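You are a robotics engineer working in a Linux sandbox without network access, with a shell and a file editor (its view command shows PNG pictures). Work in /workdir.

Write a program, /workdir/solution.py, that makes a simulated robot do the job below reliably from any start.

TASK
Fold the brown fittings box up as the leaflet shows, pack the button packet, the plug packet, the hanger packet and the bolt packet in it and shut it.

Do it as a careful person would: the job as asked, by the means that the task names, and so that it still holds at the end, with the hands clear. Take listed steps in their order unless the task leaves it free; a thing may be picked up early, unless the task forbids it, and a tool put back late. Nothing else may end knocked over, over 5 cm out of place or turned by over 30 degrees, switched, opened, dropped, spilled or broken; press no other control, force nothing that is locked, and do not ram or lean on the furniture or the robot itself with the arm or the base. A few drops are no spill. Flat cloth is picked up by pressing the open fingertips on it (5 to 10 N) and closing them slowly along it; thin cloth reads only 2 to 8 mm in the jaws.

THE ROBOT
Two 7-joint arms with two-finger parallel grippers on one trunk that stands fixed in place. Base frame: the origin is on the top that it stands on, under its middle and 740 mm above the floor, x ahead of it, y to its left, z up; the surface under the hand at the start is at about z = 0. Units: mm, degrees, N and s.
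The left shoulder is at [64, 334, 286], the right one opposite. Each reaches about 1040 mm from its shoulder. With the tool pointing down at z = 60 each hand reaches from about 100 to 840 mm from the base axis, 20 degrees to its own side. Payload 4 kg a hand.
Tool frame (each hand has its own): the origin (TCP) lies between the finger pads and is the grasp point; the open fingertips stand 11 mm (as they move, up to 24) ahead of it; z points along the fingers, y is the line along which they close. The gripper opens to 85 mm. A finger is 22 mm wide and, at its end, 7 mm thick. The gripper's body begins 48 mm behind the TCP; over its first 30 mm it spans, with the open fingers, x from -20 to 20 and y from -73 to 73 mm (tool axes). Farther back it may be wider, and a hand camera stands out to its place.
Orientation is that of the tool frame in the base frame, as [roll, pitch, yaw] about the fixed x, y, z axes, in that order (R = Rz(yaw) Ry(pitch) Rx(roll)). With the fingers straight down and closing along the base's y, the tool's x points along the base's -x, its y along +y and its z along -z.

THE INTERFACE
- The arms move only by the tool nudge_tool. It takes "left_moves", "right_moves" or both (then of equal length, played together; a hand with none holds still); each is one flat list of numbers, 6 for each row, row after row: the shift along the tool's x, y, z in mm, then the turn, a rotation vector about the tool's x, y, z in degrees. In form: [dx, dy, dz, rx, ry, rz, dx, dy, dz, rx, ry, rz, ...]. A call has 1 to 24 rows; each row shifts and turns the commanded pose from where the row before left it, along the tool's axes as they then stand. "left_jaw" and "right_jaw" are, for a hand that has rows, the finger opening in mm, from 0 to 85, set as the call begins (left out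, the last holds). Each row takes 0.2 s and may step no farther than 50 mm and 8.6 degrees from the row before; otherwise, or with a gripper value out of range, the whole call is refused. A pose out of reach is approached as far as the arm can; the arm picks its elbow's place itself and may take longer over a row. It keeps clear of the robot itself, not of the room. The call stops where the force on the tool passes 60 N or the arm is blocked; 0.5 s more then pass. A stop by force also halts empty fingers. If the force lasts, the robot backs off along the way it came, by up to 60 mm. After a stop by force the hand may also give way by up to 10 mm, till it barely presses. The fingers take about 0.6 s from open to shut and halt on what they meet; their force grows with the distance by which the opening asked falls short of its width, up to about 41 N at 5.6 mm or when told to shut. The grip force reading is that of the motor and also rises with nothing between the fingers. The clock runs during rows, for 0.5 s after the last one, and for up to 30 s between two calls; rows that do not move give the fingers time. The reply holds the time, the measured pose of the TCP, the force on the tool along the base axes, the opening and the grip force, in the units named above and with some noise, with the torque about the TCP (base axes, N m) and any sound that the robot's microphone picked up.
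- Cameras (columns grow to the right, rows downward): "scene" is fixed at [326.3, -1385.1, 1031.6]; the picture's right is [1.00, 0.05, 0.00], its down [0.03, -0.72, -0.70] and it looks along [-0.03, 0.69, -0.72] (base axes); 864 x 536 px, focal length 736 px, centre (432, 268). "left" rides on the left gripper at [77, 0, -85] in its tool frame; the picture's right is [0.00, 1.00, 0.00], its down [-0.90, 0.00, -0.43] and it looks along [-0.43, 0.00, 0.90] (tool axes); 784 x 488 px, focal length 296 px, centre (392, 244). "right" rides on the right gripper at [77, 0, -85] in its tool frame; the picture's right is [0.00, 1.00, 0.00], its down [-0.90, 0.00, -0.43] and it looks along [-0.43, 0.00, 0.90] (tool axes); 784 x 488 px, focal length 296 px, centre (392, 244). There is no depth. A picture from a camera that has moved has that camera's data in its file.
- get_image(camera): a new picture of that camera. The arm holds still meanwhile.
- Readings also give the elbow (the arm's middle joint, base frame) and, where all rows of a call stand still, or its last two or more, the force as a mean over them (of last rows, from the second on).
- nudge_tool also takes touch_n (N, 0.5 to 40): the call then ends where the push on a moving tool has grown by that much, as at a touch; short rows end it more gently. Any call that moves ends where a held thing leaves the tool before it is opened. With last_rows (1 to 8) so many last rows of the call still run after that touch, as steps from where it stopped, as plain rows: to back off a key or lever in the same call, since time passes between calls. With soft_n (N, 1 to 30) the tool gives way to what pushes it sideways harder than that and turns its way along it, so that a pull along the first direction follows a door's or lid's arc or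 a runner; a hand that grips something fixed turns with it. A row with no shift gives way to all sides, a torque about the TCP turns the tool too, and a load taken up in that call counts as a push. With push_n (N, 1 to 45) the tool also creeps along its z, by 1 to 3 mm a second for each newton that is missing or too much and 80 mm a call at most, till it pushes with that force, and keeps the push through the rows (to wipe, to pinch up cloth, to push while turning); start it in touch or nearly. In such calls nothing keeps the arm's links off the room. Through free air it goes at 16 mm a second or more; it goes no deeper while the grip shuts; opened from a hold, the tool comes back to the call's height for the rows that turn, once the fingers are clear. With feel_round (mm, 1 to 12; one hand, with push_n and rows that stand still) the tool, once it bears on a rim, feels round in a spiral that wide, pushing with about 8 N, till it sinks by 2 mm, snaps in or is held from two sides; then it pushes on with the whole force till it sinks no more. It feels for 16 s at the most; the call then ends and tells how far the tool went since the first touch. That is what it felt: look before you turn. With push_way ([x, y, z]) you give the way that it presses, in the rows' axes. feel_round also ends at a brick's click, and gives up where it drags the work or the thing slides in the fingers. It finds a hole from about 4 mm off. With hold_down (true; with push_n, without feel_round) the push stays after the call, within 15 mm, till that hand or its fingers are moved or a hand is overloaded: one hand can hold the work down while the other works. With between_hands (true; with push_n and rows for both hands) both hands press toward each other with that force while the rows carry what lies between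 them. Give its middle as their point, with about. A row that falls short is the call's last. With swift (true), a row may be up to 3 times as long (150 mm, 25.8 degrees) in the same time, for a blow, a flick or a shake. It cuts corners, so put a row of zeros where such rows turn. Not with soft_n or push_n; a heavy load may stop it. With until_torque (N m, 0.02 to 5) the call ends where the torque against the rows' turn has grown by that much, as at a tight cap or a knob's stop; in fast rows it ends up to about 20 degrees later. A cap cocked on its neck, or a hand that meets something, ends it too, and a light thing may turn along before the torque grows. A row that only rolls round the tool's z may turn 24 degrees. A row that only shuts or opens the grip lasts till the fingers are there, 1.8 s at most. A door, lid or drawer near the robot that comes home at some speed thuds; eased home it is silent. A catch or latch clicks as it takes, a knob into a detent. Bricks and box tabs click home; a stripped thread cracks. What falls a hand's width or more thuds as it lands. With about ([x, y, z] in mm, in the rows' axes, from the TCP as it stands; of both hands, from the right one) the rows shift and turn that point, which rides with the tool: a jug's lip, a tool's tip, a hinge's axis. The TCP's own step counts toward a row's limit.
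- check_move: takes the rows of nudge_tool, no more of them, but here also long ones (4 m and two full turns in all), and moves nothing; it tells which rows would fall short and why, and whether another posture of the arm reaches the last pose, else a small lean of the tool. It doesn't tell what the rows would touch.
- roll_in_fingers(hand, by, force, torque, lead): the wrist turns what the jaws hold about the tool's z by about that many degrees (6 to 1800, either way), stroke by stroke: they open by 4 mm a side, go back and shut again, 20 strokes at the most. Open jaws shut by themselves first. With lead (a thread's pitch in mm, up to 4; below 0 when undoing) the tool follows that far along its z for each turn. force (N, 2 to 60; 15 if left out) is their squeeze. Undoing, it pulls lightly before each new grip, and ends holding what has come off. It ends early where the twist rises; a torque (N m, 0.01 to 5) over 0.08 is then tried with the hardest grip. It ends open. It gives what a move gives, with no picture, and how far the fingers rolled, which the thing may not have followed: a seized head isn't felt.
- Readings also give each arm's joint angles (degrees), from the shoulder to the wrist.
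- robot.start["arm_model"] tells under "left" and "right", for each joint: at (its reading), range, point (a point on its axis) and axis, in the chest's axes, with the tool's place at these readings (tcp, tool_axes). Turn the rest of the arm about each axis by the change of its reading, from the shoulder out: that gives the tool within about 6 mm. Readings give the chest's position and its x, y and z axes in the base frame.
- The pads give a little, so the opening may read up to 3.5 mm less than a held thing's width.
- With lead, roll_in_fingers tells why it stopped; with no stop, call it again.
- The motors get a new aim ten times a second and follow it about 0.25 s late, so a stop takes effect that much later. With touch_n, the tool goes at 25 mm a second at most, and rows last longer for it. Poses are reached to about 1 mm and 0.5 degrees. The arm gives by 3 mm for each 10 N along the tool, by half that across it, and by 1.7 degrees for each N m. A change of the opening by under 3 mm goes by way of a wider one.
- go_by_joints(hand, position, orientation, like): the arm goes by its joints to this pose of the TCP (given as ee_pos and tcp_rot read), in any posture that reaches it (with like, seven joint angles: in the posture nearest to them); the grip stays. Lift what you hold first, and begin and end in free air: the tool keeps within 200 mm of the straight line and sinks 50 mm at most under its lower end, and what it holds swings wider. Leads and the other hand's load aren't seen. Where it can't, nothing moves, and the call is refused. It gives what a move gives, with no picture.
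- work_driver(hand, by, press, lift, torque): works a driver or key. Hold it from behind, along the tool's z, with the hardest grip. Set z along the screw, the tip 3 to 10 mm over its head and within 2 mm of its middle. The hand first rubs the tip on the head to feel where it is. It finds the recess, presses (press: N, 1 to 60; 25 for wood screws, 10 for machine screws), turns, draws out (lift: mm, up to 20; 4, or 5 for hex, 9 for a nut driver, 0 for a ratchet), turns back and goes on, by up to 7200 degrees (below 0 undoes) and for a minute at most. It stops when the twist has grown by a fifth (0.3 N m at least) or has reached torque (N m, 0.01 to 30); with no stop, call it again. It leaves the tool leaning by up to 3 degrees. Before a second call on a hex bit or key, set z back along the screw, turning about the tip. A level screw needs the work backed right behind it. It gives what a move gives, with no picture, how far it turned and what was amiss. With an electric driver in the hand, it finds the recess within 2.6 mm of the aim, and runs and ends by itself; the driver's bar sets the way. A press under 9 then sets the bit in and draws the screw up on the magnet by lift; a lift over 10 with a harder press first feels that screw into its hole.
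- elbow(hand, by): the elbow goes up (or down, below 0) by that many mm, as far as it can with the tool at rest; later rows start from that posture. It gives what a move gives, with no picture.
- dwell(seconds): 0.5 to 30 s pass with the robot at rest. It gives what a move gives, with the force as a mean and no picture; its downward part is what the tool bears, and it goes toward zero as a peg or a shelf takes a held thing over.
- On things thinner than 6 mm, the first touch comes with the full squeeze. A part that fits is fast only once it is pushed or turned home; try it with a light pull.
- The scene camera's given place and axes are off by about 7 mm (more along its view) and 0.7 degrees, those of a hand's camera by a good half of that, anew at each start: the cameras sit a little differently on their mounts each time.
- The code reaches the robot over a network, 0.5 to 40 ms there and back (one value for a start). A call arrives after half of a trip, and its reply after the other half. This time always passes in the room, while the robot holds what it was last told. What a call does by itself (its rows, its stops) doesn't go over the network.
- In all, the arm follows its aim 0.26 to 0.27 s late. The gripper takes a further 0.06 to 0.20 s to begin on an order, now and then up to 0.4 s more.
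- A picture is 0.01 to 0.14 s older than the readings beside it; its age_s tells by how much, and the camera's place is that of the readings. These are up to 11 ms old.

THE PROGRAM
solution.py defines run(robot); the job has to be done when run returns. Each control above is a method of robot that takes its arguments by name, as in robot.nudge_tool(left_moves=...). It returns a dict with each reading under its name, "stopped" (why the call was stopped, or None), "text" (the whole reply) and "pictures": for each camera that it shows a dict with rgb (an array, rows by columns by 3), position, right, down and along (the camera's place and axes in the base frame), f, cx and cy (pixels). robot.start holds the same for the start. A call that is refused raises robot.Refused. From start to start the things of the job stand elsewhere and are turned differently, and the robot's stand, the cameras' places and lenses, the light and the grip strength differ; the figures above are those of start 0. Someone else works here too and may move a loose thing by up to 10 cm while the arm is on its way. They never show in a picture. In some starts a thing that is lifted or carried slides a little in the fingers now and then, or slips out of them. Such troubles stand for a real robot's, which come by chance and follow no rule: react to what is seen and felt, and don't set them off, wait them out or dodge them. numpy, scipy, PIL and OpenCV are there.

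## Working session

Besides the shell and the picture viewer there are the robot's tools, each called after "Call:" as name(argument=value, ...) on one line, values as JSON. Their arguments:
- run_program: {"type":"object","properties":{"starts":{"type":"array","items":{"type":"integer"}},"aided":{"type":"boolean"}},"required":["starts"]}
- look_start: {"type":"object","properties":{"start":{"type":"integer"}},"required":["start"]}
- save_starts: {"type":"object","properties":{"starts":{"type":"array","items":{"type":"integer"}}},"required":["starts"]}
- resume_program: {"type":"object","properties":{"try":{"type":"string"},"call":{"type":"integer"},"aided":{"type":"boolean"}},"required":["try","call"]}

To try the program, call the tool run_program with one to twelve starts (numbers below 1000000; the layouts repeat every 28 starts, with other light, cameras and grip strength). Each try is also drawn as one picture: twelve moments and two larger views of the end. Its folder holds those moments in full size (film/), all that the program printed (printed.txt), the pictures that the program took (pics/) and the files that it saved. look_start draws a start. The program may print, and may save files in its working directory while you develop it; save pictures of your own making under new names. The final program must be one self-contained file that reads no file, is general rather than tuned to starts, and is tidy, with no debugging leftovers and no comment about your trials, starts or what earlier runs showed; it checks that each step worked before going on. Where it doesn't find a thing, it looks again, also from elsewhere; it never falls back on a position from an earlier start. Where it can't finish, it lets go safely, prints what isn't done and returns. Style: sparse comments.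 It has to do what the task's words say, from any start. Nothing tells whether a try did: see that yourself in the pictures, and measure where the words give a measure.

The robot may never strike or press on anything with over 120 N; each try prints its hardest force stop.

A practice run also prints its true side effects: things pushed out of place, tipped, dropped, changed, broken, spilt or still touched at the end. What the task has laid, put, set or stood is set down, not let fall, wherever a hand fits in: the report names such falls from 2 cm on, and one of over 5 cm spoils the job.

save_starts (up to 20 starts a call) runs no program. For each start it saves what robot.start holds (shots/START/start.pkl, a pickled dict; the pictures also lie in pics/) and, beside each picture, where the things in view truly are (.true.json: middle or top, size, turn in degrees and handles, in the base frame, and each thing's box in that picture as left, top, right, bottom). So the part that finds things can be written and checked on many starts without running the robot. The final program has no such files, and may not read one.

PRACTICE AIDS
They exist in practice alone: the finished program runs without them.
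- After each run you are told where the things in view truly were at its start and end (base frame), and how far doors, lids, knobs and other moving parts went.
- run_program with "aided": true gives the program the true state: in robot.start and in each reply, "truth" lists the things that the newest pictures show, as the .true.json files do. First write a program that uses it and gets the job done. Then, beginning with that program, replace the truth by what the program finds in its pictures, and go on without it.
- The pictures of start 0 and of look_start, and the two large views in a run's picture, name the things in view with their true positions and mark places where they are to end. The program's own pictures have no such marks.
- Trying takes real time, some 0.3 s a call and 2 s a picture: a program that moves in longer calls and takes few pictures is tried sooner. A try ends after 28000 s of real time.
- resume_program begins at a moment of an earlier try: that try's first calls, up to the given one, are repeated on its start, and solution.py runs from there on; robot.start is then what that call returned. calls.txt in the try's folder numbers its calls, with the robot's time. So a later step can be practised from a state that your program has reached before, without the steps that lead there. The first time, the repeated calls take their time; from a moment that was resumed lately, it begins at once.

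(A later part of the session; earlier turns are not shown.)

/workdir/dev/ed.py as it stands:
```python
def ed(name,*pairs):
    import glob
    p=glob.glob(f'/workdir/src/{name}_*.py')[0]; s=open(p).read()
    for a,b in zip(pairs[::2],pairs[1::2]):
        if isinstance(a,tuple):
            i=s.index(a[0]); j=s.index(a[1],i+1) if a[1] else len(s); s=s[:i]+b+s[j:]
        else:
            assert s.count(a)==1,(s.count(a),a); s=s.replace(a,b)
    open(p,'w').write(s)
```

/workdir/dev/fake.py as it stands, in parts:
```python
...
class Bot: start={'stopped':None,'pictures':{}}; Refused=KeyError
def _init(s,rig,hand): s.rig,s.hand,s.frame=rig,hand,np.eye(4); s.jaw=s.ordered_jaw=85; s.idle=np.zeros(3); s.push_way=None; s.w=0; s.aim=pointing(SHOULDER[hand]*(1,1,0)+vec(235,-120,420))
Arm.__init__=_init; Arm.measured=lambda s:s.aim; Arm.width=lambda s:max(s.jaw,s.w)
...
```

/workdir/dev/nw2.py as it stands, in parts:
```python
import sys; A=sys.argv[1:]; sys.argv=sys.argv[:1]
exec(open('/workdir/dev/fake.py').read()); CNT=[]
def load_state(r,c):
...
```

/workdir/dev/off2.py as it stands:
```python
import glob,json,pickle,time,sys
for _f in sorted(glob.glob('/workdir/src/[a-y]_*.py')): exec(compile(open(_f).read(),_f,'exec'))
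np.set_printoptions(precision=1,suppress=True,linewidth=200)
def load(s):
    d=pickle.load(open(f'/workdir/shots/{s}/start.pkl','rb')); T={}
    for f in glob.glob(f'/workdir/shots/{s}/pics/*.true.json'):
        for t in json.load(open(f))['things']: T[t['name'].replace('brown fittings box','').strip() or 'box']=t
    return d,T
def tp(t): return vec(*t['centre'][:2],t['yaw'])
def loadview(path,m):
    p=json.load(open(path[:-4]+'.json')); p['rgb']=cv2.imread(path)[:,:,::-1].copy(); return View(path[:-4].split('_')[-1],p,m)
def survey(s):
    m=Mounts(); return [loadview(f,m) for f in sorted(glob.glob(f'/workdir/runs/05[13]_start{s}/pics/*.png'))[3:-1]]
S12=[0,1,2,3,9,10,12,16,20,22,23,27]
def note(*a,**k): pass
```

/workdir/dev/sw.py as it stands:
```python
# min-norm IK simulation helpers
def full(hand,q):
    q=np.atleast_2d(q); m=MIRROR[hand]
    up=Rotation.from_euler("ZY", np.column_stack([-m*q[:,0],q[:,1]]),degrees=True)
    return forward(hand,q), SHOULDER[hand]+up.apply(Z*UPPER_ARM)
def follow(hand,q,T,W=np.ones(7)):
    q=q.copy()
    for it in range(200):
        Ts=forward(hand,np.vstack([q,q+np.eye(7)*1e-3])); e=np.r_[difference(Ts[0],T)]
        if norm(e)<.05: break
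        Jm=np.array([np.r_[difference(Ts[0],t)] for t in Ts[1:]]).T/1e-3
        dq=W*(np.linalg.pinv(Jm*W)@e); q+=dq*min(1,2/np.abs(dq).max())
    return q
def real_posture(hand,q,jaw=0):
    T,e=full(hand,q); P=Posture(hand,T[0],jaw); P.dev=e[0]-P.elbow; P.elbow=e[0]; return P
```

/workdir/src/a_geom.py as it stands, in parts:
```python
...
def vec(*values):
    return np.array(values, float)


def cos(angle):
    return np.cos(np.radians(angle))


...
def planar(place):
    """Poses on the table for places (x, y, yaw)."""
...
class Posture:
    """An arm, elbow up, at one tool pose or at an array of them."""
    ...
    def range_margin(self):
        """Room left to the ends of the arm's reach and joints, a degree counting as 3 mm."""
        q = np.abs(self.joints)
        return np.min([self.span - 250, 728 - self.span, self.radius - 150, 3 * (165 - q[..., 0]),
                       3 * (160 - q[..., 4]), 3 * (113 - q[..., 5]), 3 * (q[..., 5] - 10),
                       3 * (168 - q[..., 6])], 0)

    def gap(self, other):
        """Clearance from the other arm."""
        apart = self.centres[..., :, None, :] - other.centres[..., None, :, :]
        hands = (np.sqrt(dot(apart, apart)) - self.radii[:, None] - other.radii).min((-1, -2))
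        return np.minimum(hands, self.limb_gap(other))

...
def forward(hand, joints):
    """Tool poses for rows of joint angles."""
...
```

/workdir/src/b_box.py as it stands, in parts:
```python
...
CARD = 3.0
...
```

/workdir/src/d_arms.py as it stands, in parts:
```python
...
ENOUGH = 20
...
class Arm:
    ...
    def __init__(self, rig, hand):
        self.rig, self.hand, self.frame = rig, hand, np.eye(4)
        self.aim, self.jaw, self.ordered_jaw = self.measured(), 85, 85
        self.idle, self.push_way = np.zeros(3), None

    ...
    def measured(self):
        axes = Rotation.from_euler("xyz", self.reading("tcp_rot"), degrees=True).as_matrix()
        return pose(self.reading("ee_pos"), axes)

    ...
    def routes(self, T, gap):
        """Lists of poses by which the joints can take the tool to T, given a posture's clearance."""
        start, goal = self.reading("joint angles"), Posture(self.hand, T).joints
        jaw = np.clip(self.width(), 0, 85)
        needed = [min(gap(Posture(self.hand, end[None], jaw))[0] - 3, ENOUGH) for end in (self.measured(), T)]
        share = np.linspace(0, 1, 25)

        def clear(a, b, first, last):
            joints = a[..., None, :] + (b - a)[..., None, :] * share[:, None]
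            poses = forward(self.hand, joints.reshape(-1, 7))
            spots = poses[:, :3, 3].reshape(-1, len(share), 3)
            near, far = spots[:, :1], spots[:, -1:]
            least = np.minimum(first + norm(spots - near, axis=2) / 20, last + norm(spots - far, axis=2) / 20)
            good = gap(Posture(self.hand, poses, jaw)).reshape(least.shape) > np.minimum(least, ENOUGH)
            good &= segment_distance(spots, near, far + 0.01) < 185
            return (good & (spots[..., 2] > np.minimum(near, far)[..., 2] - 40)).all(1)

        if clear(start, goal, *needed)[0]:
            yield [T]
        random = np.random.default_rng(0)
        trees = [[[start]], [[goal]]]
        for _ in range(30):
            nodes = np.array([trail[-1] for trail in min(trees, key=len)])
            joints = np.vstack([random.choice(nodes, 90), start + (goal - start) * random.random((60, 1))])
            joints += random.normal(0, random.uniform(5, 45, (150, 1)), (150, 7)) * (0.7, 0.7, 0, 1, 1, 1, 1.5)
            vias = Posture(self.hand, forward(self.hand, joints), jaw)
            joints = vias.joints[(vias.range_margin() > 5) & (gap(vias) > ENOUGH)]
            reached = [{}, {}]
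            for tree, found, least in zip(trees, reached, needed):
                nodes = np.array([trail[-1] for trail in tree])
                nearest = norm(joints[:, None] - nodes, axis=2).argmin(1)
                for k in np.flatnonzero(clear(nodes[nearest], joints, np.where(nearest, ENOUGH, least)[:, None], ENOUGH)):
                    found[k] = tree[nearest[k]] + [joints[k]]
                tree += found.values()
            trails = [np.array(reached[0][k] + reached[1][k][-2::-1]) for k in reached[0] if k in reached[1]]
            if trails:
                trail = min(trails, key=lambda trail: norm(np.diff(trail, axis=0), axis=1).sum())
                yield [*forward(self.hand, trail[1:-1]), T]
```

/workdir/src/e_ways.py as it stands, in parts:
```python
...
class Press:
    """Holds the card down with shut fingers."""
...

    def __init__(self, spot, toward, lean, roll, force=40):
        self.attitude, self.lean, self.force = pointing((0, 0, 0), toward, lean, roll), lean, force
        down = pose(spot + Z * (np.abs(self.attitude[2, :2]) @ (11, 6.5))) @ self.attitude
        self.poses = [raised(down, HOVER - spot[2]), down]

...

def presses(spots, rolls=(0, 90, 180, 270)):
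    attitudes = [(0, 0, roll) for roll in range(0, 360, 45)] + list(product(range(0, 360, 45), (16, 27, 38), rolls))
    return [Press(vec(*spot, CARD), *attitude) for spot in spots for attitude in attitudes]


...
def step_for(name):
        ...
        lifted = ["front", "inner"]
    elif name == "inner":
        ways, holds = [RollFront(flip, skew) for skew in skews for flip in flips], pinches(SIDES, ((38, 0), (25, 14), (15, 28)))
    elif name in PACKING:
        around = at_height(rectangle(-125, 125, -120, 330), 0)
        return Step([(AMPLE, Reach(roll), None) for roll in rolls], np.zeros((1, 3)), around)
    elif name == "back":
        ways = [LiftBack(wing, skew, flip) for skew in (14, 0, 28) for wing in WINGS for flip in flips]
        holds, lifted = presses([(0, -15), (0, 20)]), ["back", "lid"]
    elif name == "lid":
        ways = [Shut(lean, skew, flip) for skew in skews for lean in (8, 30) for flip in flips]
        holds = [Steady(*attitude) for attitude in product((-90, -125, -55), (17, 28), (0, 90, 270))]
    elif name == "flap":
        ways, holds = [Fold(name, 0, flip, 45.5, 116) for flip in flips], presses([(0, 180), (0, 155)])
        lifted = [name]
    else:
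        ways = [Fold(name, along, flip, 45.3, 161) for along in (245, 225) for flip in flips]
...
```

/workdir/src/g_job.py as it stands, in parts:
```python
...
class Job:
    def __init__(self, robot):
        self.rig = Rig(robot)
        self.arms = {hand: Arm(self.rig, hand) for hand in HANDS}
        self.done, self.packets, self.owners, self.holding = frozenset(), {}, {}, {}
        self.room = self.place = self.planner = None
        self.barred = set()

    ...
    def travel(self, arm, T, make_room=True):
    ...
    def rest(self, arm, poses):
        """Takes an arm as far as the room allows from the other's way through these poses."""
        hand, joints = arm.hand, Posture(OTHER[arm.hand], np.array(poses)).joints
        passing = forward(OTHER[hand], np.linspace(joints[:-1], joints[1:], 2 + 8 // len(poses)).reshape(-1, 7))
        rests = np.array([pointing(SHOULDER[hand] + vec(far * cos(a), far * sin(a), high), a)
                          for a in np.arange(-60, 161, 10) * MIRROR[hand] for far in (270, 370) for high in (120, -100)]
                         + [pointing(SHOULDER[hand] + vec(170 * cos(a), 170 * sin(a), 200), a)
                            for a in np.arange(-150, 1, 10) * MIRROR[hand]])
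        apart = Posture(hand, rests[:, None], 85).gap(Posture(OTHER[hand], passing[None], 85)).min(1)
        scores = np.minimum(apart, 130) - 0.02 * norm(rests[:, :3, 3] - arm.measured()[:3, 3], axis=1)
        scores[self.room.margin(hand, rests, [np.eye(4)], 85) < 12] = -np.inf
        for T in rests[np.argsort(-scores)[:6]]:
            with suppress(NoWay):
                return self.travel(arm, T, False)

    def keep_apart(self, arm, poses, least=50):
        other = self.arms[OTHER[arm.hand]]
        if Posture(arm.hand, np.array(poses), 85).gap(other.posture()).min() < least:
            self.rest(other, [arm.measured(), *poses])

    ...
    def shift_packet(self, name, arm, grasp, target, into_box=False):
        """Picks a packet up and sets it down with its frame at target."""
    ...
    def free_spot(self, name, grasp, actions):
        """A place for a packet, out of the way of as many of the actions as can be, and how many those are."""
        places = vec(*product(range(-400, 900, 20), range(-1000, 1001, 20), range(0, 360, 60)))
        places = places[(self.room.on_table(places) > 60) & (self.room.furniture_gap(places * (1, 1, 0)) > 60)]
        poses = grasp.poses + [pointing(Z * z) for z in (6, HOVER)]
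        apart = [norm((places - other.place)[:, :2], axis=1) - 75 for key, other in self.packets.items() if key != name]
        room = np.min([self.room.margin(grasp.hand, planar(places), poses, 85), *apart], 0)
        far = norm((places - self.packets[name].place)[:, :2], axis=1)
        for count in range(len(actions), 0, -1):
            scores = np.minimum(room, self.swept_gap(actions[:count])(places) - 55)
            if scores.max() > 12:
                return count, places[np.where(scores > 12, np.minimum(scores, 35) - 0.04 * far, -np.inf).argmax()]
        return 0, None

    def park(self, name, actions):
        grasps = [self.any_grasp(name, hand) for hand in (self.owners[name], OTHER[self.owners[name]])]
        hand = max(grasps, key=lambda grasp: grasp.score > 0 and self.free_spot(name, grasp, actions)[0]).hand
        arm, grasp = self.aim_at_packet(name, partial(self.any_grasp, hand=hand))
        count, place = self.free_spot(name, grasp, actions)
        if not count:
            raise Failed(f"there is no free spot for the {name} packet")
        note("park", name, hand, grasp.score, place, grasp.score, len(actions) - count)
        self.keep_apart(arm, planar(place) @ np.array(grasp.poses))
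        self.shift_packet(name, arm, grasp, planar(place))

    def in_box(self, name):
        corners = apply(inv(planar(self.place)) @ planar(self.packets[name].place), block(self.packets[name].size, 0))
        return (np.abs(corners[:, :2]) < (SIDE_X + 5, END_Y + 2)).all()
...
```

```bash
cd /workdir && cat runs/059*/log.txt | cut -c1-250
```

```text
start
hover [58 25 -1.8 122 -55 20 -43] [60 25 0.0 123 -56 21 -42] [8.1 5.9 0.6] [0.1 0.8 -0.3]
roll [48 32 -16 124 -68 9.0 -27] [60 31 0.0 125 -80 17 -17] [46 28 -4.9] [-0.4 -0.2 -0.2]
roll [30 48 -42 125 -66 -13 -22] [60 39 0.0 126 -108 18 13] [141 78 -45] [0.0 -0.4 -0.5]
roll [42 44 -25 119 -75 0.6 -16] [60 40 0.0 119 -92 17 -4.2] [84 46 -13] [-0.3 0.5 -0.3]
roll [66 37 8.8 103 -52 29 -49] [60 37 0.0 102 -43 26 -56] [-19 -9.2 -0.0] [-0.6 -0.1 0.0]
roll [66 45 9.9 92 -50 32 -52] [60 45 0.0 92 -39 28 -61] [-23 -13 -0.7] [0.3 0.2 0.0]
roll [66 37 9.9 100 -50 31 -52] [60 37 0.0 100 -40 27 -60] [-20 -9.7 -0.9] [0.7 -0.3 -0.9]
roll [60 28 0.5 120 -58 20 -39] [60 28 0.0 120 -58 20 -40] [3.4 1.7 -1.0] [0.5 0.4 -0.3]
roll [25 45 -52 125 -58 -20 -30] [61 32 0.0 127 -123 18 24] [159 74 -55] [0.3 0.1 0.0]
STOP 14 stopped in row 1 (left hand): the arm was blocked (upper arm on something outside); the co [25 47 -53 126 -56 -23 -32] [-56 8.8 3.4 94 -0.2 78 -0.4] [0.3 -0.5 -0.2] [0.5 -0.6 -0.5]
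fail stopped in row 1 (left hand): the arm was blocked (upper arm on something outside); the commanded pose is now the measured one [25 47 -53 126 -56 -23 -32] [61 33 0.0 127 -130 19 32] [169 79 -59] [-0.0 0.6 -0.2]
hover [-26 25 0.7 117 -16 48 -42] [-26 25 0.0 117 -15 48 -42] [-0.0 -6.2 0.5] [0.5 -1.2 0.7]
back [-27 34 -1.0 120 -19 35 -37] [-27 34 0.0 120 -20 36 -36] [-5.7 -7.0 -2.1] [0.6 -0.3 0.3]
back [-15 25 5.1 124 -14 34 -49] [-18 25 0.0 124 -9.7 33 -54] [0.7 4.4 2.3] [0.2 0.1 -0.4]
back [2.8 18 12 127 -3.2 34 -68] [-6.9 18 0.0 127 3.8 34 -76] [1.7 16 -4.2] [0.4 -0.3 0.1]
back [29 15 26 128 7.4 38 -90] [7.6 14 0.0 127 17 39 -101] [-9.1 35 -3.3] [0.6 0.4 0.0]
back [41 15 27 127 15 42 -106] [18 14 0.0 126 24 45 -116] [-12 34 -5.5] [0.2 0.2 -0.1]
SHORT 26 row 3 (row 3: joint 4 at its end (1 is at the shoulder); short by 12.0 mm and 0.0 degrees)
Traceback (most recent call last):
  File "solution.py", line 2064, in run
    try: _run(_Spy(robot))
         ~~~~^^^^^^^^^^^^^
  File "solution.py", line 2087, in _run
    R.frame = np.eye(4); T = pointing(vec(260, -400, 3)); R.jump(raised(T, 100)); R.settle(0); R.land(T); T = R.aim
                                                                                               ~~~~~~^^^
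  File "solution.py", line 829, in land
    self.lower(raised(T, 7))
    ~~~~~~~~~~^^^^^^^^^^^^^^
  File "solution.py", line 824, in lower
    if self.move(T, touch_n=6):
       ~~~~~~~~~^^^^^^^^^^^^^^
  File "solution.py", line 809, in move
    return self.rig.play({self: path[1:] + path[-1:] * rest}, **options)
           ~~~~~~~~~~~~~^^^^^^^^^^^^^^^^^^^^^^^^^^^^^^^^^^^^^^^^^^^^^^^^
  File "solution.py", line 758, in play
    raise Failed(stopped)
<run_path>.Failed: right hand out of reach, approached as far as the arm can

END t 62.0 cpu 0
```

```bash
cd /workdir && ./lg 058 24 '1,2000p' 200 | grep -A24 -E 'STOP'; sed -n '525,540p' runs/058_start24/calls.txt; grep -h ' back ' runs/058_*/log.txt | grep -v == | cut -c1-120
```

```text
STOP 535 stopped in row 9 (left hand): the force on the tool passed its limit at 60 N (the readings are from after the stop); the commanded pose is now the mea
FAILED stopped in row 9 (left hand): the force on the tool passed its limit at 60 N (the readings are from after the stop) call 535 t 1134.4 cpu 90 play < move < perform < fold
find_box (([209 -102 190] 0.79 0.56) ([209 -102 -170] 0.78 0.57)) sh 0.57 pic102 ERR [0.8 -0.4 0.2]
packet button (inf None None)
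packet button (1.31 [520 461 120] (66 40 20))
packet plug (15.4 [389 457 60] (64 42 18))
packet plug (7.3 [403 473 45] (64 42 18))
packet plug (7.3 [404 473 46] (64 42 18))
packet plug (1.29 [402 478 58] (64 42 18))
packet hanger (inf None None)
packet hanger (9.2 [207 665 164] (70 40 18))
packet hanger (inf None None)
packet hanger (7.7 [206 663 176] (70 40 18))
packet hanger (6.2 [204 661 0.0] (70 40 18))
packet hanger (inf None None)
packet hanger (2.34 [200 659 0.0] (70 40 18))
packet bolt (6.0 [323 577 51] (62 36 18))
== back call 574 t 1174.0 cpu 93
check_box [-0.0 0.2 0.0] sh 0.59 pic127 ERR [0.8 -0.6 0.2]
bear 0 -14 6 e 0 1 7 F 0 0 12 w 0.0 bw=8 iw=101 l=-3 wt=78 box [-0.8 0.6 -0.2]
hold 40 0 -14 5 e 0 1 7 F 1 -6 41 w 0.0 box [-0.8 0.6 -0.2]
hold 40 0 -14 5 e 0 5 7 F 0 -1 39 w 0.0 box [-0.8 0.6 -0.2]
check_box [0.3 -0.2 -0.1] sh 0.45 pic130 ERR [-0.4 -0.2 0.1]
pinch -81 227 28 e 1 2 1 F -2 -1 0 w 2.8 box [0.4 0.2 -0.1]
back -82 143 134 e 0 4 1 F -1 7 5 w 2.8 bw=71 lbe=88 l=-15 rbe=88 box [0.4 0.2 -0.1]
525 1122.1 s nudge_tool
526 1124.4 s go_by_joints
527 1125.5 s nudge_tool
528 1125.5 s get_image
529 1125.6 s get_image
530 1125.7 s get_image
531 1126.5 s nudge_tool
532 1130.0 s nudge_tool
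533 1131.2 s nudge_tool
534 1132.1 s nudge_tool
535 1134.4 s nudge_tool
536 1136.0 s nudge_tool
537 1138.8 s nudge_tool
538 1138.8 s get_image
539 1138.9 s get_image
540 1138.9 s get_image
  back | tip 81 140 135 e -0 1 1 F 1 4 -3 w 2.7 lbe=87 l=-10 rs=89 box [-0.3 -0.4 -0.0]
  back | tip -82 140 135 e -1 1 2 F 2 4 -4 w 2.8 bw=67 iw=97 l=-16 wt=82 box [-1.2 1.6 0.2]
  back | tip -83 143 133 e -1 3 0 F -2 5 1 w 2.6 bw=60 l=-9 rbe=87 box [-1.5 1.1 -0.2]
  back | tip -82 143 134 e 0 4 1 F -1 7 5 w 2.8 bw=71 lbe=88 l=-15 rbe=88 box [0.4 0.2 -0.1]
  back | tip -82 140 134 e -0 1 1 F 0 2 -1 w 2.6 bw=56 rbe=87 box [-0.6 1.0 -0.0]
  back | tip -82 140 135 e -0 1 1 F 1 3 -3 w 3.1 l=-6 rbe=87 box [-1.8 0.9 -0.6]
  back | tip 81 138 133 e -1 -0 -0 F 1 -1 -8 w 2.6 iw=100 rs=88 wt=79 box [-1.0 0.5 0.0]
```

```bash
cd /workdir
python3 - <<'E'
exec(open('/workdir/dev/ed.py').read())
ed('a', ('        """Room left to the ends of the arm','    def gap(self, other)'), '''        """Room left to the ends of the arm's reach and joints, a degree counting as 3 mm.

        The wrist has to stay bent inward: rows that take it through straight throw the elbow sideways."""
        q = np.abs(self.joints)
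        return np.min([self.span - 250, 728 - self.span, self.radius - 150, 3 * (165 - q[..., 0]),
                       3 * (113 - q[..., 5]), 3 * (q[..., 5] * (cos(q[..., 4]) + 0.25) - 13),
                       3 * (168 - q[..., 6])], 0)

''')
ed('d', '''        needed = [min(gap(Posture(self.hand, end[None], jaw))[0] - 3, ENOUGH) for end in (self.measured(), T)]
''','''        needed = np.minimum(gap(Posture(self.hand, forward(self.hand, vec(start, goal)), jaw)) - 3, ENOUGH)
''', '''        random = np.random.default_rng(0)
        trees = [[[start]], [[goal]]]
''','''        trees, random = [[[start]], [[goal]]], self.random
''', "self.idle, self.push_way = np.zeros(3), None", "self.idle, self.push_way, self.random = np.zeros(3), None, np.random.default_rng(0)",
'''                for k in np.flatnonzero(clear(nodes[nearest], joints, np.where(nearest, ENOUGH, least)[:, None], ENOUGH)):
''','''                first = np.where(nearest, ENOUGH, least)[:, None]
                for k in np.flatnonzero(clear(nodes[nearest], joints, first, ENOUGH)):
''')
ed('g', '''        for T in rests[np.argsort(-scores)[:6]]:
            with suppress(NoWay):
                return self.travel(arm, T, False)
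''','''        while scores.max() > -np.inf:
            T = rests[scores.argmax()]
            with suppress(NoWay):
                return self.travel(arm, T, False)
            scores[norm((rests - T)[:, :2, 3], axis=1) < 170] = -np.inf
''', "self.barred = set()", "self.barred, self.tried_spots = set(), []",
'''        apart = [norm((places - other.place)[:, :2], axis=1) - 75 for key, other in self.packets.items() if key != name]
''','''        taken = self.tried_spots + [other.place for key, other in self.packets.items() if key != name]
        apart = [norm((places - spot)[:, :2], axis=1) - 75 for spot in taken]
''', '''        self.keep_apart(arm, planar(place) @ np.array(grasp.poses))
        self.shift_packet(name, arm, grasp, planar(place))
''','''        self.keep_apart(arm, planar(place) @ np.array(grasp.poses))
        self.tried_spots.append(place)
        self.shift_packet(name, arm, grasp, planar(place))
        self.tried_spots.pop()
''')
ed('e', '''def presses(spots, rolls=(0, 90, 180, 270)):''','''def presses(spots, rolls=(0, 90, 180, 270), force=40):''', "Press(vec(*spot, CARD), *attitude) for","Press(vec(*spot, CARD), *attitude, force) for", "lean, roll, force=40):","lean, roll, force):",
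"presses([(0, -15), (0, 20)])","presses([(0, -15), (0, 20)], force=26)")
s=open('/workdir/dev/fake.py').read().replace("s.push_way=None;","s.push_way=None; s.random=np.random.default_rng(0);"); open('/workdir/dev/fake.py','w').write(s)
E
./build fails=5; ls dev/room*.pkl | tr '\n' ' '; ./fk 0 1 2 3 4 5 6 7 8 9 10 11 12 13 14 15 16 17
```

```text
2074 lines
dev/room0.pkl dev/room1.pkl dev/room10.pkl dev/room11.pkl dev/room12.pkl dev/room13.pkl dev/room14.pkl dev/room15.pkl dev/room16.pkl dev/room17.pkl dev/room2.pkl dev/room20.pkl dev/room22.pkl dev/room23.pkl dev/room24.pkl dev/room27.pkl dev/room3.pkl dev/room4.pkl dev/room5.pkl dev/room6.pkl dev/room7.pkl dev/room8.pkl dev/room9.pkl 0 [ 217. -437.   53.] P(pl r 700,-420 22) s+L15 P(bo r 640,-600 22) [r>277,-417,93] s-R19 e-+R17 [l>297,-357,43] e+-R17 e--R22 e++L13 frR16 P(bu r 620,-500 22) inR20 flL14 [r>217,-277,-137] w+R14 w-R12 baR22 P(ha r 620,-720 22) [r>397,-417,-177] paR19 liR20 | jumps 59 51s
1 [ 261. -428.   51.] P(bo r 680,-580 22) s+L9 P(pl r 680,-460 22) [r>301,-428,51] s-R16 P(bu r 680,-340 22) e+-R16 e--R16 e++L22 P(ha r 660,-220 22) [r>321,-408,-139] e-+R18 frL17 [r>301,-508,21] inR8 flL22 [r>501,-448,81] w+L21 w-R15 [r>401,-408,-169] baR12 paR20 liR22 | jumps 63 50s
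2 [ 236. -152.  152.] s+L21 P(bu r 300,-580 22) P(pl r 220,-660 22) P(bo r -240,-500 22) P(ha r -160,-600 19) [l>216,-92,2] s-L21 e+-R22 e++L22 [r>216,88,172] e--L22 e-+L22 frL15 inL19 w+L20 w-R19 [l>236,228,-178] flL18 baR21 paR22 liR20 | jumps 89 63s
3 [ 154. -134. -175.] P(pl r -20,160 19) s-R21 P(ha r -60,240 22) [l>254,-74,175] s+L21 e--R22 e++L22 e-+R22 [r>234,-354,-5] e+-R22 frR20 inR20 w-L21 flL21 P(bo r -220,-540 19) [l>274,66,175] w+L19 baR22 paR22 liR20 | jumps 96 60s
4 [ 182. -139. -150.] P(bo r -40,200 22) s-R20 P(bu r 20,120 22) [l>222,-99,-180] s+L21 e--R22 e-+R22 P(ha r 220,340 22) P(pl r -220,-540 16) [l>242,-319,0] e+-R22 e++L21 frR17 inR20 w-L21 flR18 [l>242,141,-180] w+L21 baL21 paR22 liR20 | jumps 104 63s
5 [ 260. -448.   32.] P(bu r 720,-400 22) P(bo r 240,0 22) s+R6 P(pl r 300,100 22) !!the right arm found no way (travel<travel<shift_packet<sp<park)!! P(pl r 160,80 22) P(ha r 220,180 22) [r>300,-408,-118] s-L21 e--L22 e-+R15 e++R19 [r>300,-368,42] e+-R21 frR14 inR20 flL21 w+L12 [r>400,-388,152] w-R8 baR14 paR17 liR20 | jumps 81 55s
6 [ 241. -414.   30.] P(bu r 720,-340 22) P(ha r 240,80 22) s+R6 P(pl r 260,200 22) P(bo r 120,120 22) [r>341,-414,-140] s-R17 e--L22 e-+R16 [r>241,-354,10] e+-R22 e++L21 frR19 inR20 w+R17 w-L19 [r>341,-334,50] flL22 baL22 [r>401,-414,-180] paR21 liR20 | jumps 95 59s
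7 [ 237. -405.   70.] P(bu r 560,-660 22) P(ha r 480,-740 18) s+L21 [l>197,-145,170] s-R21 e-+R22 e--R19 P(bo r 580,-760 22) [l>317,-345,50] e+-R21 e++L22 frR17 inR20 w+L12 flL21 [r>237,-25,-180] w-R19 baR22 paR20 liR20 | jumps 70 56s
8 [ 227. -448.   38.] P(pl r 620,-480 22) P(bo r 500,-780 22) [d>227,-408,38] s+L19 P(ha r 680,-580 22) [r>327,-388,88] s-R21 e+-L22 e--R21 e++L22 e-+R17 frR14 [r>307,-448,28] inR14 w+L12 flL21 [r>407,-348,168] w-R8 baR19 paR21 liR19 | jumps 62 54s
9 [ 48. 144.  -3.] P(bu l 300,580 22) P(pl l 420,560 22) s+R6 P(ha l 200,660 22) P(bo l -40,660 22) [l>308,-216,127] s-R19 e+-L20 e--R22 e++L20 e-+R22 frR19 [r>208,-156,-83] inR9 w+R20 [l>208,-56,-143] w-R21 flR22 baR22 paL22 liR16 | jumps 140 61s
10 [ 221. -134. -158.] P(pl r -40,200 22) P(ha r 300,-580 22) s+L19 s-L13 e--L22 e-+R22 [l>241,-94,2] e+-R22 e++L22 frR14 inR22 w-R19 [r>261,306,-178] w+R21 flL18 baR21 paR19 liR22 | jumps 75 54s
11 [ 304. -366.   30.] P(pl r 700,-340 22) P(bu r 700,-580 21) s+R6 P(bo r 740,-440 22) [r>264,-426,-100] s-L21 e-+L18 [r>304,-366,40] e+-R18 e--R22 e++L20 frR14 inR20 w+L12 [r>204,-206,-150] w-R20 flR22 baR22 [r>404,-386,170] paR22 liR22 | jumps 61 54s
12 [ 239. -396.   56.] P(pl r 680,-440 22) s+L19 [l>259,-416,76] s-R21 e+-L19 e--R20 P(bu r 660,-660 22) P(bo r 220,20 22) [r>299,-396,-144] e++R20 e-+R21 frL19 [r>399,-496,46] inR8 w+L21 [r>179,-196,-154] w-R20 flR22 baR22 [r>379,-456,-174] paR16 liR16 | jumps 70 47s
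13 [ 267. -236.   66.] P(pl r 560,-660 21) s+L17 P(bu r 480,-760 22) P(ha r 720,-340 22) P(bo r 200,40 22) [l>347,-376,86] s-R21 e--R21 e++L22 e+-L20 e-+R17 frR14 [r>447,-376,56] inR20 w+L20 flL22 [r>407,-336,166] w-R8 baR21 paR20 liR22 | jumps 63 58s
14 [ 113. -177. -179.] P(pl r 300,280 22) P(ha r 20,120 22) s-L15 [l>233,-97,-179] s+L21 e--R22 e-+R22 [l>233,-317,1] e+-R22 e++L21 frR22 inR20 w-L17 flR18 [l>293,63,171] w+L19 baR22 P(bo l 40,-140 1) paL22 paR22 liR21 | jumps 83 62s
15 [ 81. 162.   4.] P(bu l 360,520 22) P(ha l 480,540 22) P(bo l 280,600 22) P(pl l 160,660 21) [d>241,-58,4] s+R16 s-L20 e+-R22 e--L21 e++R20 [l>301,-138,24] e-+L21 frR22 inR22 w+R18 [r>301,-58,-166] w-R21 flR22 baR22 paL22 liR22 | jumps 113 64s
16 [ 247. -395.   58.] P(bo r 680,-540 22) s+L20 P(pl r 680,-420 22) P(ha r 720,-320 22) [r>307,-415,58] s-R18 e+-R14 e--R18 e++L22 [r>287,-415,-152] e-+R18 frL21 P(bu r 660,-640 22) [r>367,-515,38] inR8 w+L18 [r>207,-275,-142] w-R12 flR17 baR22 [r>407,-415,-172] paR22 liR20 | jumps 72 52s
17 [ 213. -182. -166.] P(pl r 220,300 22) s-L11 P(bu r -40,180 22) P(bo r 300,-660 22) [l>253,-82,174] s+L21 e--R22 e++L22 e-+R22 [r>233,-342,-6] e+-R22 frR22 inR20 w-L21 flL21 P(ha r 40,140 18) [l>273,78,174] w+L19 baR21 paR22 liR20 | jumps 100 64s
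```

Call:
run_program(starts=[0,5,6,7,13,14,9,1,18,19,21,25], aided=true)

```text
start 0: the program ran to its end; ended at 1345 s after 706 calls; force stops 0; side effects: none; picture: runs/060_start0/film.png
truly, at the start (base frame, mm): brown fittings box middle [217.0, -437.0, 2.0], turned 53.0 degrees; button packet middle [585.0, -492.0, 10.0], turned 41.0 degrees; brown fittings box inside top [215.0, -436.0, 3.0], turned 53.0 degrees; plug packet middle [488.0, -420.0, 9.0], turned 123.0 degrees; hanger packet middle [540.0, -742.0, 9.0], turned 122.0 degrees; bolt packet middle [510.0, -569.0, 9.0], turned 84.0 degrees; box leaflet middle [493.0, -165.0, 133.0], turned -45.0 degrees; brown fittings box inner wall middle [351.0, -537.0, 2.0], turned to -0.0 degrees (shut 90.0, open 0.0); brown fittings box wall top middle [327.0, -519.0, 2.0], turned to -0.0 degrees (shut 90.0, open 0.0); brown fittings box front wall middle [303.0, -501.0, 2.0], turned to -0.0 degrees (shut 90.0, open 0.0); brown fittings box right front ear middle [370.0, -410.0, 2.0], turned to -0.0 degrees (shut 90.0, open 0.0); brown fittings box left front ear middle [235.0, -592.0, 2.0], turned to -0.0 degrees (shut 90.0, open 0.0); brown fittings box right side middle [284.0, -346.0, 2.0], turned to -0.0 degrees (shut 90.0, open 0.0); brown fittings box right back ear middle [198.0, -282.0, 2.0], turned to 0.0 degrees (shut 90.0, open 0.0); brown fittings box left side middle [149.0, -527.0, 2.0], turned to -0.0 degrees (shut 90.0, open 0.0)
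truly, at the end (base frame, mm): brown fittings box middle [395.0, -412.0, 2.0], turned -177.0 degrees; button packet middle [433.0, -445.0, 13.0], turned 4.0 degrees; plug packet middle [358.0, -448.0, 12.0], turned -177.0 degrees; hanger packet middle [428.0, -385.0, 12.0], turned 3.0 degrees; bolt packet middle [353.0, -388.0, 12.0], turned 3.0 degrees; brown fittings box lid middle [395.0, -419.0, 55.0], turned to 92.3 degrees (shut 90.0, open 0.0); brown fittings box wall top middle [391.0, -333.0, 55.0], turned to 83.1 degrees (shut 90.0, open 0.0); brown fittings box front wall middle [391.0, -330.0, 28.0], turned to 89.5 degrees (shut 90.0, open 0.0); brown fittings box lid flap middle [392.0, -342.0, 33.0], turned to 87.5 degrees (shut 90.0, open 0.0); brown fittings box inner wall middle [391.0, -337.0, 29.0], turned to 96.1 degrees (shut 90.0, open 0.0); brown fittings box right front ear middle [334.0, -336.0, 28.0], turned to 89.6 degrees (shut 90.0, open 0.0); brown fittings box right lid wing middle [314.0, -419.0, 34.0], turned to 91.9 degrees (shut 90.0, open 0.0); brown fittings box back wall middle [399.0, -494.0, 28.0], turned to 87.6 degrees (shut 90.0, open 0.0); box leaflet middle [493.0, -165.0, 133.0], turned -45.0 degrees; brown fittings box right side middle [308.0, -416.0, 28.0], turned to 89.3 degrees (shut 90.0, open 0.0); brown fittings box left side middle [481.0, -408.0, 28.0], turned to 89.3 degrees (shut 90.0, open 0.0)
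truly, parts that move: brown fittings box inner wall turns from 90 (shut) to 0 (open) degrees: -0 at the start, -0 to 109 on the way, 96.1 at the end; brown fittings box wall top turns from 90 (shut) to 0 (open) degrees: -0 at the start, -0.2 to 98 on the way, 83.1 at the end; brown fittings box front wall turns from 90 (shut) to 0 (open) degrees: -0 at the start, -0 to 90.8 on the way, 89.5 at the end; brown fittings box right front ear turns from 90 (shut) to 0 (open) degrees: -0 at the start, -0 to 131.8 on the way, 89.6 at the end; brown fittings box left front ear turns from 90 (shut) to 0 (open) degrees: -0 at the start, -1.1 to 131.8 on the way, 89.6 at the end; brown fittings box right side turns from 90 (shut) to 0 (open) degrees: -0 at the start, -0 to 134.1 on the way, 89.3 at the end; brown fittings box right back ear turns from 90 (shut) to 0 (open) degrees: 0 at the start, -0.1 to 140.5 on the way, 89.4 at the end; brown fittings box left side turns from 90 (shut) to 0 (open) degrees: -0 at the start, -0 to 134.8 on the way, 89.3 at the end
Trying again: the card's edge slipped off the finger
Trying again: the card's edge slipped off the finger

start 5: the program ran to its end; ended at 1490 s after 780 calls; force stops 0; side effects: none; picture: runs/060_start5/film.png
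truly, at the start (base frame, mm): brown fittings box middle [260.0, -448.0, 2.0], turned 32.0 degrees; button packet middle [477.0, -369.0, 10.0], turned -180.0 degrees; brown fittings box inside top [259.0, -446.0, 3.0], turned 32.0 degrees; plug packet middle [547.0, -682.0, 9.0], turned 39.0 degrees; hanger packet middle [539.0, -538.0, 9.0], turned -112.0 degrees; bolt packet middle [389.0, -676.0, 9.0], turned 107.0 degrees; brown fittings box right front ear middle [413.0, -479.0, 2.0], turned to -0.0 degrees (shut 90.0, open 0.0); box leaflet middle [511.0, -147.0, 133.0], turned -49.0 degrees; brown fittings box right side middle [356.0, -388.0, 2.0], turned to -0.0 degrees (shut 90.0, open 0.0); brown fittings box front wall middle [318.0, -540.0, 2.0], turned to -0.0 degrees (shut 90.0, open 0.0); brown fittings box wall top middle [333.0, -565.0, 2.0], turned to -0.0 degrees (shut 90.0, open 0.0); brown fittings box inner wall middle [349.0, -590.0, 2.0], turned to -0.0 degrees (shut 90.0, open 0.0); brown fittings box right back ear middle [300.0, -297.0, 2.0], turned to 0.0 degrees (shut 90.0, open 0.0); brown fittings box back wall middle [203.0, -356.0, 2.0], turned to -0.0 degrees (shut 90.0, open 0.0); brown fittings box left front ear middle [221.0, -599.0, 2.0], turned to -0.0 degrees (shut 90.0, open 0.0); brown fittings box right lid wing middle [234.0, -211.0, 2.0], turned to 0.0 degrees (shut 90.0, open 0.0)
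truly, at the end (base frame, mm): brown fittings box middle [401.0, -381.0, 2.0], turned 171.0 degrees; button packet middle [433.0, -421.0, 13.0], turned 172.0 degrees; brown fittings box inside top [401.0, -382.0, 3.0], turned 171.0 degrees; plug packet middle [356.0, -410.0, 12.0], turned -9.0 degrees; hanger packet middle [440.0, -361.0, 12.0], turned 171.0 degrees; bolt packet middle [363.0, -350.0, 12.0], turned -9.0 degrees; brown fittings box lid middle [400.0, -388.0, 56.0], turned to 91.5 degrees (shut 90.0, open 0.0); brown fittings box wall top middle [414.0, -303.0, 55.0], turned to 82.8 degrees (shut 90.0, open 0.0); brown fittings box lid flap middle [412.0, -311.0, 35.0], turned to 88.2 degrees (shut 90.0, open 0.0); brown fittings box front wall middle [414.0, -300.0, 28.0], turned to 89.5 degrees (shut 90.0, open 0.0); brown fittings box inner wall middle [413.0, -307.0, 29.0], turned to 96.4 degrees (shut 90.0, open 0.0); box leaflet middle [511.0, -147.0, 133.0], turned -49.0 degrees; brown fittings box right front ear middle [357.0, -294.0, 28.0], turned to 89.6 degrees (shut 90.0, open 0.0); brown fittings box back wall middle [388.0, -462.0, 28.0], turned to 87.6 degrees (shut 90.0, open 0.0); brown fittings box right lid wing middle [321.0, -372.0, 35.0], turned to 93.2 degrees (shut 90.0, open 0.0); brown fittings box left lid wing middle [482.0, -397.0, 35.0], turned to 90.5 degrees (shut 90.0, open 0.0)
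truly, parts that move: brown fittings box right front ear turns from 90 (shut) to 0 (open) degrees: -0 at the start, -0 to 130.5 on the way, 89.6 at the end; brown fittings box right side turns from 90 (shut) to 0 (open) degrees: -0 at the start, -0 to 130.8 on the way, 89.2 at the end; brown fittings box front wall turns from 90 (shut) to 0 (open) degrees: -0 at the start, -0 to 90.7 on the way, 89.5 at the end; brown fittings box wall top turns from 90 (shut) to 0 (open) degrees: -0 at the start, -0.1 to 98.1 on the way, 82.8 at the end; brown fittings box inner wall turns from 90 (shut) to 0 (open) degrees: -0 at the start, -0 to 109 on the way, 96.4 at the end; brown fittings box right back ear turns from 90 (shut) to 0 (open) degrees: 0 at the start, -0.1 to 141.6 on the way, 89.5 at the end; brown fittings box back wall turns from 90 (shut) to 0 (open) degrees: -0 at the start, -0.3 to 90.5 on the way, 87.6 at the end; brown fittings box left front ear turns from 90 (shut) to 0 (open) degrees: -0 at the start, -0.1 to 134 on the way, 89.6 at the end
Trying again: the right arm found no way
Trying again: the card's edge slipped off the finger
Trying again: the box isn't where it was

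start 6: the program ran to its end; ended at 1162 s after 601 calls; force stops 0; side effects: none; picture: runs/060_start6/film.png
truly, at the start (base frame, mm): brown fittings box middle [241.0, -414.0, 2.0], turned 30.0 degrees; button packet middle [479.0, -565.0, 10.0], turned -176.0 degrees; brown fittings box inside top [240.0, -412.0, 3.0], turned 30.0 degrees; plug packet middle [566.0, -431.0, 9.0], turned -162.0 degrees; hanger packet middle [441.0, -640.0, 9.0], turned 129.0 degrees; bolt packet middle [576.0, -637.0, 9.0], turned 71.0 degrees; box leaflet middle [492.0, -94.0, 133.0], turned -58.0 degrees; brown fittings box inner wall middle [324.0, -559.0, 2.0], turned to -0.0 degrees (shut 90.0, open 0.0); brown fittings box wall top middle [310.0, -534.0, 2.0], turned to -0.0 degrees (shut 90.0, open 0.0); brown fittings box right front ear middle [392.0, -450.0, 2.0], turned to -0.0 degrees (shut 90.0, open 0.0); brown fittings box front wall middle [295.0, -508.0, 2.0], turned to -0.0 degrees (shut 90.0, open 0.0); brown fittings box right lid wing middle [222.0, -177.0, 2.0], turned to 0.0 degrees (shut 90.0, open 0.0); brown fittings box right back ear middle [285.0, -264.0, 2.0], turned to 0.0 degrees (shut 90.0, open 0.0); brown fittings box left front ear middle [197.0, -564.0, 2.0], turned to -0.0 degrees (shut 90.0, open 0.0); brown fittings box right side middle [339.0, -357.0, 2.0], turned to -0.0 degrees (shut 90.0, open 0.0); brown fittings box lid middle [135.0, -231.0, 2.0], turned to 0.0 degrees (shut 90.0, open 0.0)
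truly, at the end (base frame, mm): brown fittings box middle [399.0, -376.0, 2.0], turned 150.0 degrees; button packet middle [723.0, -360.0, 10.0], turned 180.0 degrees; brown fittings box inside top [398.0, -378.0, 3.0], turned 150.0 degrees; plug packet middle [240.0, 81.0, 9.0], turned -60.0 degrees; hanger packet middle [540.0, -820.0, 9.0], turned 0.0 degrees; bolt packet middle [121.0, 120.0, 9.0], turned 0.0 degrees; brown fittings box right lid wing middle [222.0, -522.0, 22.0], turned to 92.8 degrees (shut 90.0, open 0.0); brown fittings box lid middle [294.0, -560.0, 2.0], turned to 0.0 degrees (shut 90.0, open 0.0); brown fittings box right back ear middle [308.0, -419.0, 28.0], turned to 81.4 degrees (shut 90.0, open 0.0); brown fittings box back wall middle [346.0, -470.0, 2.0], turned to -0.0 degrees (shut 90.0, open 0.0); brown fittings box lid flap middle [252.0, -634.0, 22.0], turned to 65.2 degrees (shut 90.0, open 0.0); brown fittings box left back ear middle [408.0, -478.0, 28.0], turned to 79.6 degrees (shut 90.0, open 0.0); brown fittings box left lid wing middle [382.0, -614.0, 2.0], turned to 0.5 degrees (shut 90.0, open 0.0); brown fittings box right side middle [324.0, -333.0, 28.0], turned to 89.5 degrees (shut 90.0, open 0.0); brown fittings box left side middle [475.0, -419.0, 28.0], turned to 89.7 degrees (shut 90.0, open 0.0); brown fittings box wall top middle [438.0, -308.0, 55.0], turned to 83.6 degrees (shut 90.0, open 0.0)
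truly, parts that move: brown fittings box inner wall turns from 90 (shut) to 0 (open) degrees: -0 at the start, -0 to 110.8 on the way, 95.5 at the end; brown fittings box wall top turns from 90 (shut) to 0 (open) degrees: -0 at the start, -0.1 to 97.5 on the way, 83.6 at the end; brown fittings box right front ear turns from 90 (shut) to 0 (open) degrees: -0 at the start, -0.2 to 132.6 on the way, 89.6 at the end; brown fittings box front wall turns from 90 (shut) to 0 (open) degrees: -0 at the start, -0 to 90.7 on the way, 89.5 at the end; brown fittings box right lid wing turns from 90 (shut) to 0 (open) degrees: 0 at the start, 0 to 157.9 on the way, 92.8 at the end; brown fittings box right back ear turns from 90 (shut) to 0 (open) degrees: 0 at the start, -0.3 to 140.3 on the way, 81.4 at the end; brown fittings box left front ear turns from 90 (shut) to 0 (open) degrees: -0 at the start, -0.1 to 133 on the way, 89.6 at the end; brown fittings box right side turns from 90 (shut) to 0 (open) degrees: -0 at the start, -0 to 134.1 on the way, 89.5 at the end
Trying again: the box isn't where it was
Trying again: stopped in row 5 (left hand): the arm was blocked (hand on something outside); the commanded pose is now the measured one
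Trying again: stopped in row 5 (left hand): the arm was blocked (hand on something outside); the commanded pose is now the measured one
Trying again: stopped in row 5 (left hand): the arm was blocked (hand on something outside); the commanded pose is now the measured one

start 7: the program ran to its end; ended at 1252 s after 658 calls; force stops 0; side effects: none; picture: runs/060_start7/film.png
truly, at the start (base frame, mm): brown fittings box middle [237.0, -405.0, 2.0], turned 70.0 degrees; button packet middle [484.0, -587.0, 10.0], turned -177.0 degrees; brown fittings box inside top [236.0, -404.0, 3.0], turned 70.0 degrees; plug packet middle [651.0, -557.0, 9.0], turned 131.0 degrees; hanger packet middle [533.0, -411.0, 9.0], turned -35.0 degrees; bolt packet middle [385.0, -651.0, 9.0], turned 27.0 degrees; box leaflet middle [574.0, -183.0, 133.0], turned -57.0 degrees; brown fittings box inner wall middle [395.0, -463.0, 2.0], turned to -0.0 degrees (shut 90.0, open 0.0); brown fittings box wall top middle [367.0, -453.0, 2.0], turned to -0.0 degrees (shut 90.0, open 0.0); brown fittings box front wall middle [339.0, -443.0, 2.0], turned to -0.0 degrees (shut 90.0, open 0.0); brown fittings box right front ear middle [378.0, -336.0, 2.0], turned to -0.0 degrees (shut 90.0, open 0.0); brown fittings box left front ear middle [299.0, -548.0, 2.0], turned to -0.0 degrees (shut 90.0, open 0.0); brown fittings box right side middle [277.0, -299.0, 2.0], turned to -0.0 degrees (shut 90.0, open 0.0); brown fittings box left side middle [198.0, -511.0, 2.0], turned to 0.0 degrees (shut 90.0, open 0.0); brown fittings box right back ear middle [176.0, -262.0, 2.0], turned to 0.0 degrees (shut 90.0, open 0.0); brown fittings box back wall middle [136.0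, -367.0, 2.0], turned to -0.0 degrees (shut 90.0, open 0.0)
truly, at the end (base frame, mm): brown fittings box middle [255.0, -38.0, 2.0], turned -170.0 degrees; button packet middle [296.0, -70.0, 13.0], turned 9.0 degrees; brown fittings box inside top [255.0, -40.0, 3.0], turned -170.0 degrees; plug packet middle [224.0, -82.0, 12.0], turned -170.0 degrees; hanger packet middle [287.0, -9.0, 12.0], turned -170.0 degrees; bolt packet middle [211.0, -22.0, 12.0], turned -170.0 degrees; brown fittings box lid middle [256.0, -45.0, 54.0], turned to 92.7 degrees (shut 90.0, open 0.0); brown fittings box wall top middle [241.0, 39.0, 55.0], turned to 82.4 degrees (shut 90.0, open 0.0); brown fittings box front wall middle [241.0, 43.0, 28.0], turned to 89.5 degrees (shut 90.0, open 0.0); brown fittings box inner wall middle [242.0, 36.0, 29.0], turned to 96.8 degrees (shut 90.0, open 0.0); brown fittings box lid flap middle [243.0, 31.0, 32.0], turned to 87.1 degrees (shut 90.0, open 0.0); brown fittings box left front ear middle [298.0, 49.0, 28.0], turned to 89.6 degrees (shut 90.0, open 0.0); brown fittings box left lid wing middle [336.0, -28.0, 34.0], turned to 90.1 degrees (shut 90.0, open 0.0); brown fittings box back wall middle [269.0, -119.0, 28.0], turned to 87.6 degrees (shut 90.0, open 0.0); brown fittings box left back ear middle [325.0, -105.0, 28.0], turned to 89.6 degrees (shut 90.0, open 0.0); brown fittings box left side middle [340.0, -23.0, 28.0], turned to 89.3 degrees (shut 90.0, open 0.0)
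truly, parts that move: brown fittings box inner wall turns from 90 (shut) to 0 (open) degrees: -0 at the start, -0 to 110.2 on the way, 96.8 at the end; brown fittings box wall top turns from 90 (shut) to 0 (open) degrees: -0 at the start, -0.1 to 97.6 on the way, 82.4 at the end; brown fittings box front wall turns from 90 (shut) to 0 (open) degrees: -0 at the start, -0 to 90.7 on the way, 89.5 at the end; brown fittings box right front ear turns from 90 (shut) to 0 (open) degrees: -0 at the start, -0.5 to 129.8 on the way, 89.6 at the end; brown fittings box left front ear turns from 90 (shut) to 0 (open) degrees: -0 at the start, -0 to 134.4 on the way, 89.6 at the end; brown fittings box right side turns from 90 (shut) to 0 (open) degrees: -0 at the start, -0 to 134.5 on the way, 88.9 at the end; brown fittings box left side turns from 90 (shut) to 0 (open) degrees: 0 at the start, 0 to 134 on the way, 89.3 at the end; brown fittings box right back ear turns from 90 (shut) to 0 (open) degrees: 0 at the start, -0.5 to 142.6 on the way, 89.6 at the end
Trying again: stopped (right hand): the held thing left the tool; the commanded pose is now the measured one
Trying again: the box isn't where it was
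Trying again: stopped (right hand): the held thing left the tool; the commanded pose is now the measured one
Trying again: stopped (right hand): the held thing left the tool; the commanded pose is now the measured one

start 13: the program ran to its end; ended at 1000 s after 529 calls; force stops 0; side effects: none; picture: runs/060_start13/film.png
truly, at the start (base frame, mm): brown fittings box middle [267.0, -236.0, 2.0], turned 66.0 degrees; button packet middle [317.0, -600.0, 10.0], turned 155.0 degrees; brown fittings box inside top [265.0, -236.0, 3.0], turned 66.0 degrees; plug packet middle [266.0, -490.0, 9.0], turned 18.0 degrees; hanger packet middle [563.0, -404.0, 9.0], turned 147.0 degrees; bolt packet middle [475.0, -500.0, 9.0], turned -33.0 degrees; box leaflet middle [497.0, -81.0, 133.0], turned -46.0 degrees; brown fittings box right side middle [313.0, -133.0, 2.0], turned to -0.0 degrees (shut 90.0, open 0.0); brown fittings box right front ear middle [411.0, -176.0, 2.0], turned to -0.0 degrees (shut 90.0, open 0.0); brown fittings box right back ear middle [214.0, -90.0, 2.0], turned to 0.0 degrees (shut 90.0, open 0.0); brown fittings box left front ear middle [320.0, -383.0, 2.0], turned to -0.0 degrees (shut 90.0, open 0.0); brown fittings box front wall middle [366.0, -280.0, 2.0], turned to -0.0 degrees (shut 90.0, open 0.0); brown fittings box wall top middle [393.0, -292.0, 2.0], turned to -0.0 degrees (shut 90.0, open 0.0); brown fittings box back wall middle [168.0, -193.0, 2.0], turned to -0.0 degrees (shut 90.0, open 0.0); brown fittings box inner wall middle [420.0, -304.0, 2.0], turned to -0.0 degrees (shut 90.0, open 0.0); brown fittings box right lid wing middle [112.0, -56.0, 2.0], turned to 0.0 degrees (shut 90.0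, open 0.0)
truly, at the end (base frame, mm): brown fittings box middle [407.0, -342.0, 2.0], turned 166.0 degrees; button packet middle [720.0, -340.0, 10.0], turned -180.0 degrees; brown fittings box inside top [407.0, -343.0, 3.0], turned 166.0 degrees; plug packet middle [560.0, -660.0, 9.0], turned 0.0 degrees; hanger packet middle [741.0, -440.0, 9.0], turned 1.0 degrees; bolt packet middle [238.0, 160.0, 9.0], turned -179.0 degrees; brown fittings box right lid wing middle [277.0, -531.0, 22.0], turned to 92.2 degrees (shut 90.0, open 0.0); brown fittings box lid middle [357.0, -547.0, 2.0], turned to 0.0 degrees (shut 90.0, open 0.0); brown fittings box right back ear middle [331.0, -408.0, 28.0], turned to 81.1 degrees (shut 90.0, open 0.0); brown fittings box back wall middle [381.0, -447.0, 2.0], turned to -0.0 degrees (shut 90.0, open 0.0); brown fittings box lid flap middle [337.0, -629.0, 22.0], turned to 68.0 degrees (shut 90.0, open 0.0); brown fittings box left back ear middle [443.0, -436.0, 28.0], turned to 81.1 degrees (shut 90.0, open 0.0); brown fittings box left lid wing middle [456.0, -574.0, 2.0], turned to 0.6 degrees (shut 90.0, open 0.0); brown fittings box right side middle [323.0, -321.0, 28.0], turned to 89.6 degrees (shut 90.0, open 0.0); brown fittings box left side middle [491.0, -362.0, 28.0], turned to 89.7 degrees (shut 90.0, open 0.0); brown fittings box wall top middle [426.0, -265.0, 55.0], turned to 82.1 degrees (shut 90.0, open 0.0)
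truly, parts that move: brown fittings box right side turns from 90 (shut) to 0 (open) degrees: -0 at the start, -0 to 134.5 on the way, 89.6 at the end; brown fittings box right front ear turns from 90 (shut) to 0 (open) degrees: -0 at the start, -0.6 to 132.4 on the way, 89.6 at the end; brown fittings box right back ear turns from 90 (shut) to 0 (open) degrees: 0 at the start, -0.6 to 141 on the way, 81.1 at the end; brown fittings box left front ear turns from 90 (shut) to 0 (open) degrees: -0 at the start, -0.4 to 134.5 on the way, 89.6 at the end; brown fittings box front wall turns from 90 (shut) to 0 (open) degrees: -0 at the start, -0 to 90.7 on the way, 89.5 at the end; brown fittings box wall top turns from 90 (shut) to 0 (open) degrees: -0 at the start, -0.1 to 98.1 on the way, 82.1 at the end; brown fittings box back wall turns from 90 (shut) to 0 (open) degrees: -0 at the start, -0.4 to 0.2 on the way, -0 at the end; brown fittings box inner wall turns from 90 (shut) to 0 (open) degrees: -0 at the start, -0 to 108.5 on the way, 97 at the end
Trying again: stopped (right hand): the held thing left the tool; the commanded pose is now the measured one
Trying again: stopped (right hand): the held thing left the tool; the commanded pose is now the measured one
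Trying again: stopped in row 5 (left hand): the arm was blocked; the commanded pose is now the measured one
Trying again: stopped in row 5 (left hand): the arm was blocked; the commanded pose is now the measured one

start 14: the program ran to its end; ended at 1257 s after 653 calls; force stops 0; side effects: none; picture: runs/060_start14/film.png
truly, at the start (base frame, mm): brown fittings box middle [113.0, -177.0, 2.0], turned -179.0 degrees; button packet middle [188.0, 271.0, 10.0], turned 27.0 degrees; brown fittings box inside top [113.0, -179.0, 3.0], turned -179.0 degrees; plug packet middle [244.0, 72.0, 9.0], turned -180.0 degrees; hanger packet middle [115.0, 110.0, 9.0], turned 52.0 degrees; bolt packet middle [25.0, 240.0, 9.0], turned 155.0 degrees; brown fittings box left front ear middle [224.0, -68.0, 2.0], turned to -0.0 degrees (shut 90.0, open 0.0); brown fittings box left side middle [226.0, -175.0, 2.0], turned to -0.0 degrees (shut 90.0, open 0.0); brown fittings box left back ear middle [228.0, -283.0, 2.0], turned to 0.0 degrees (shut 90.0, open 0.0)
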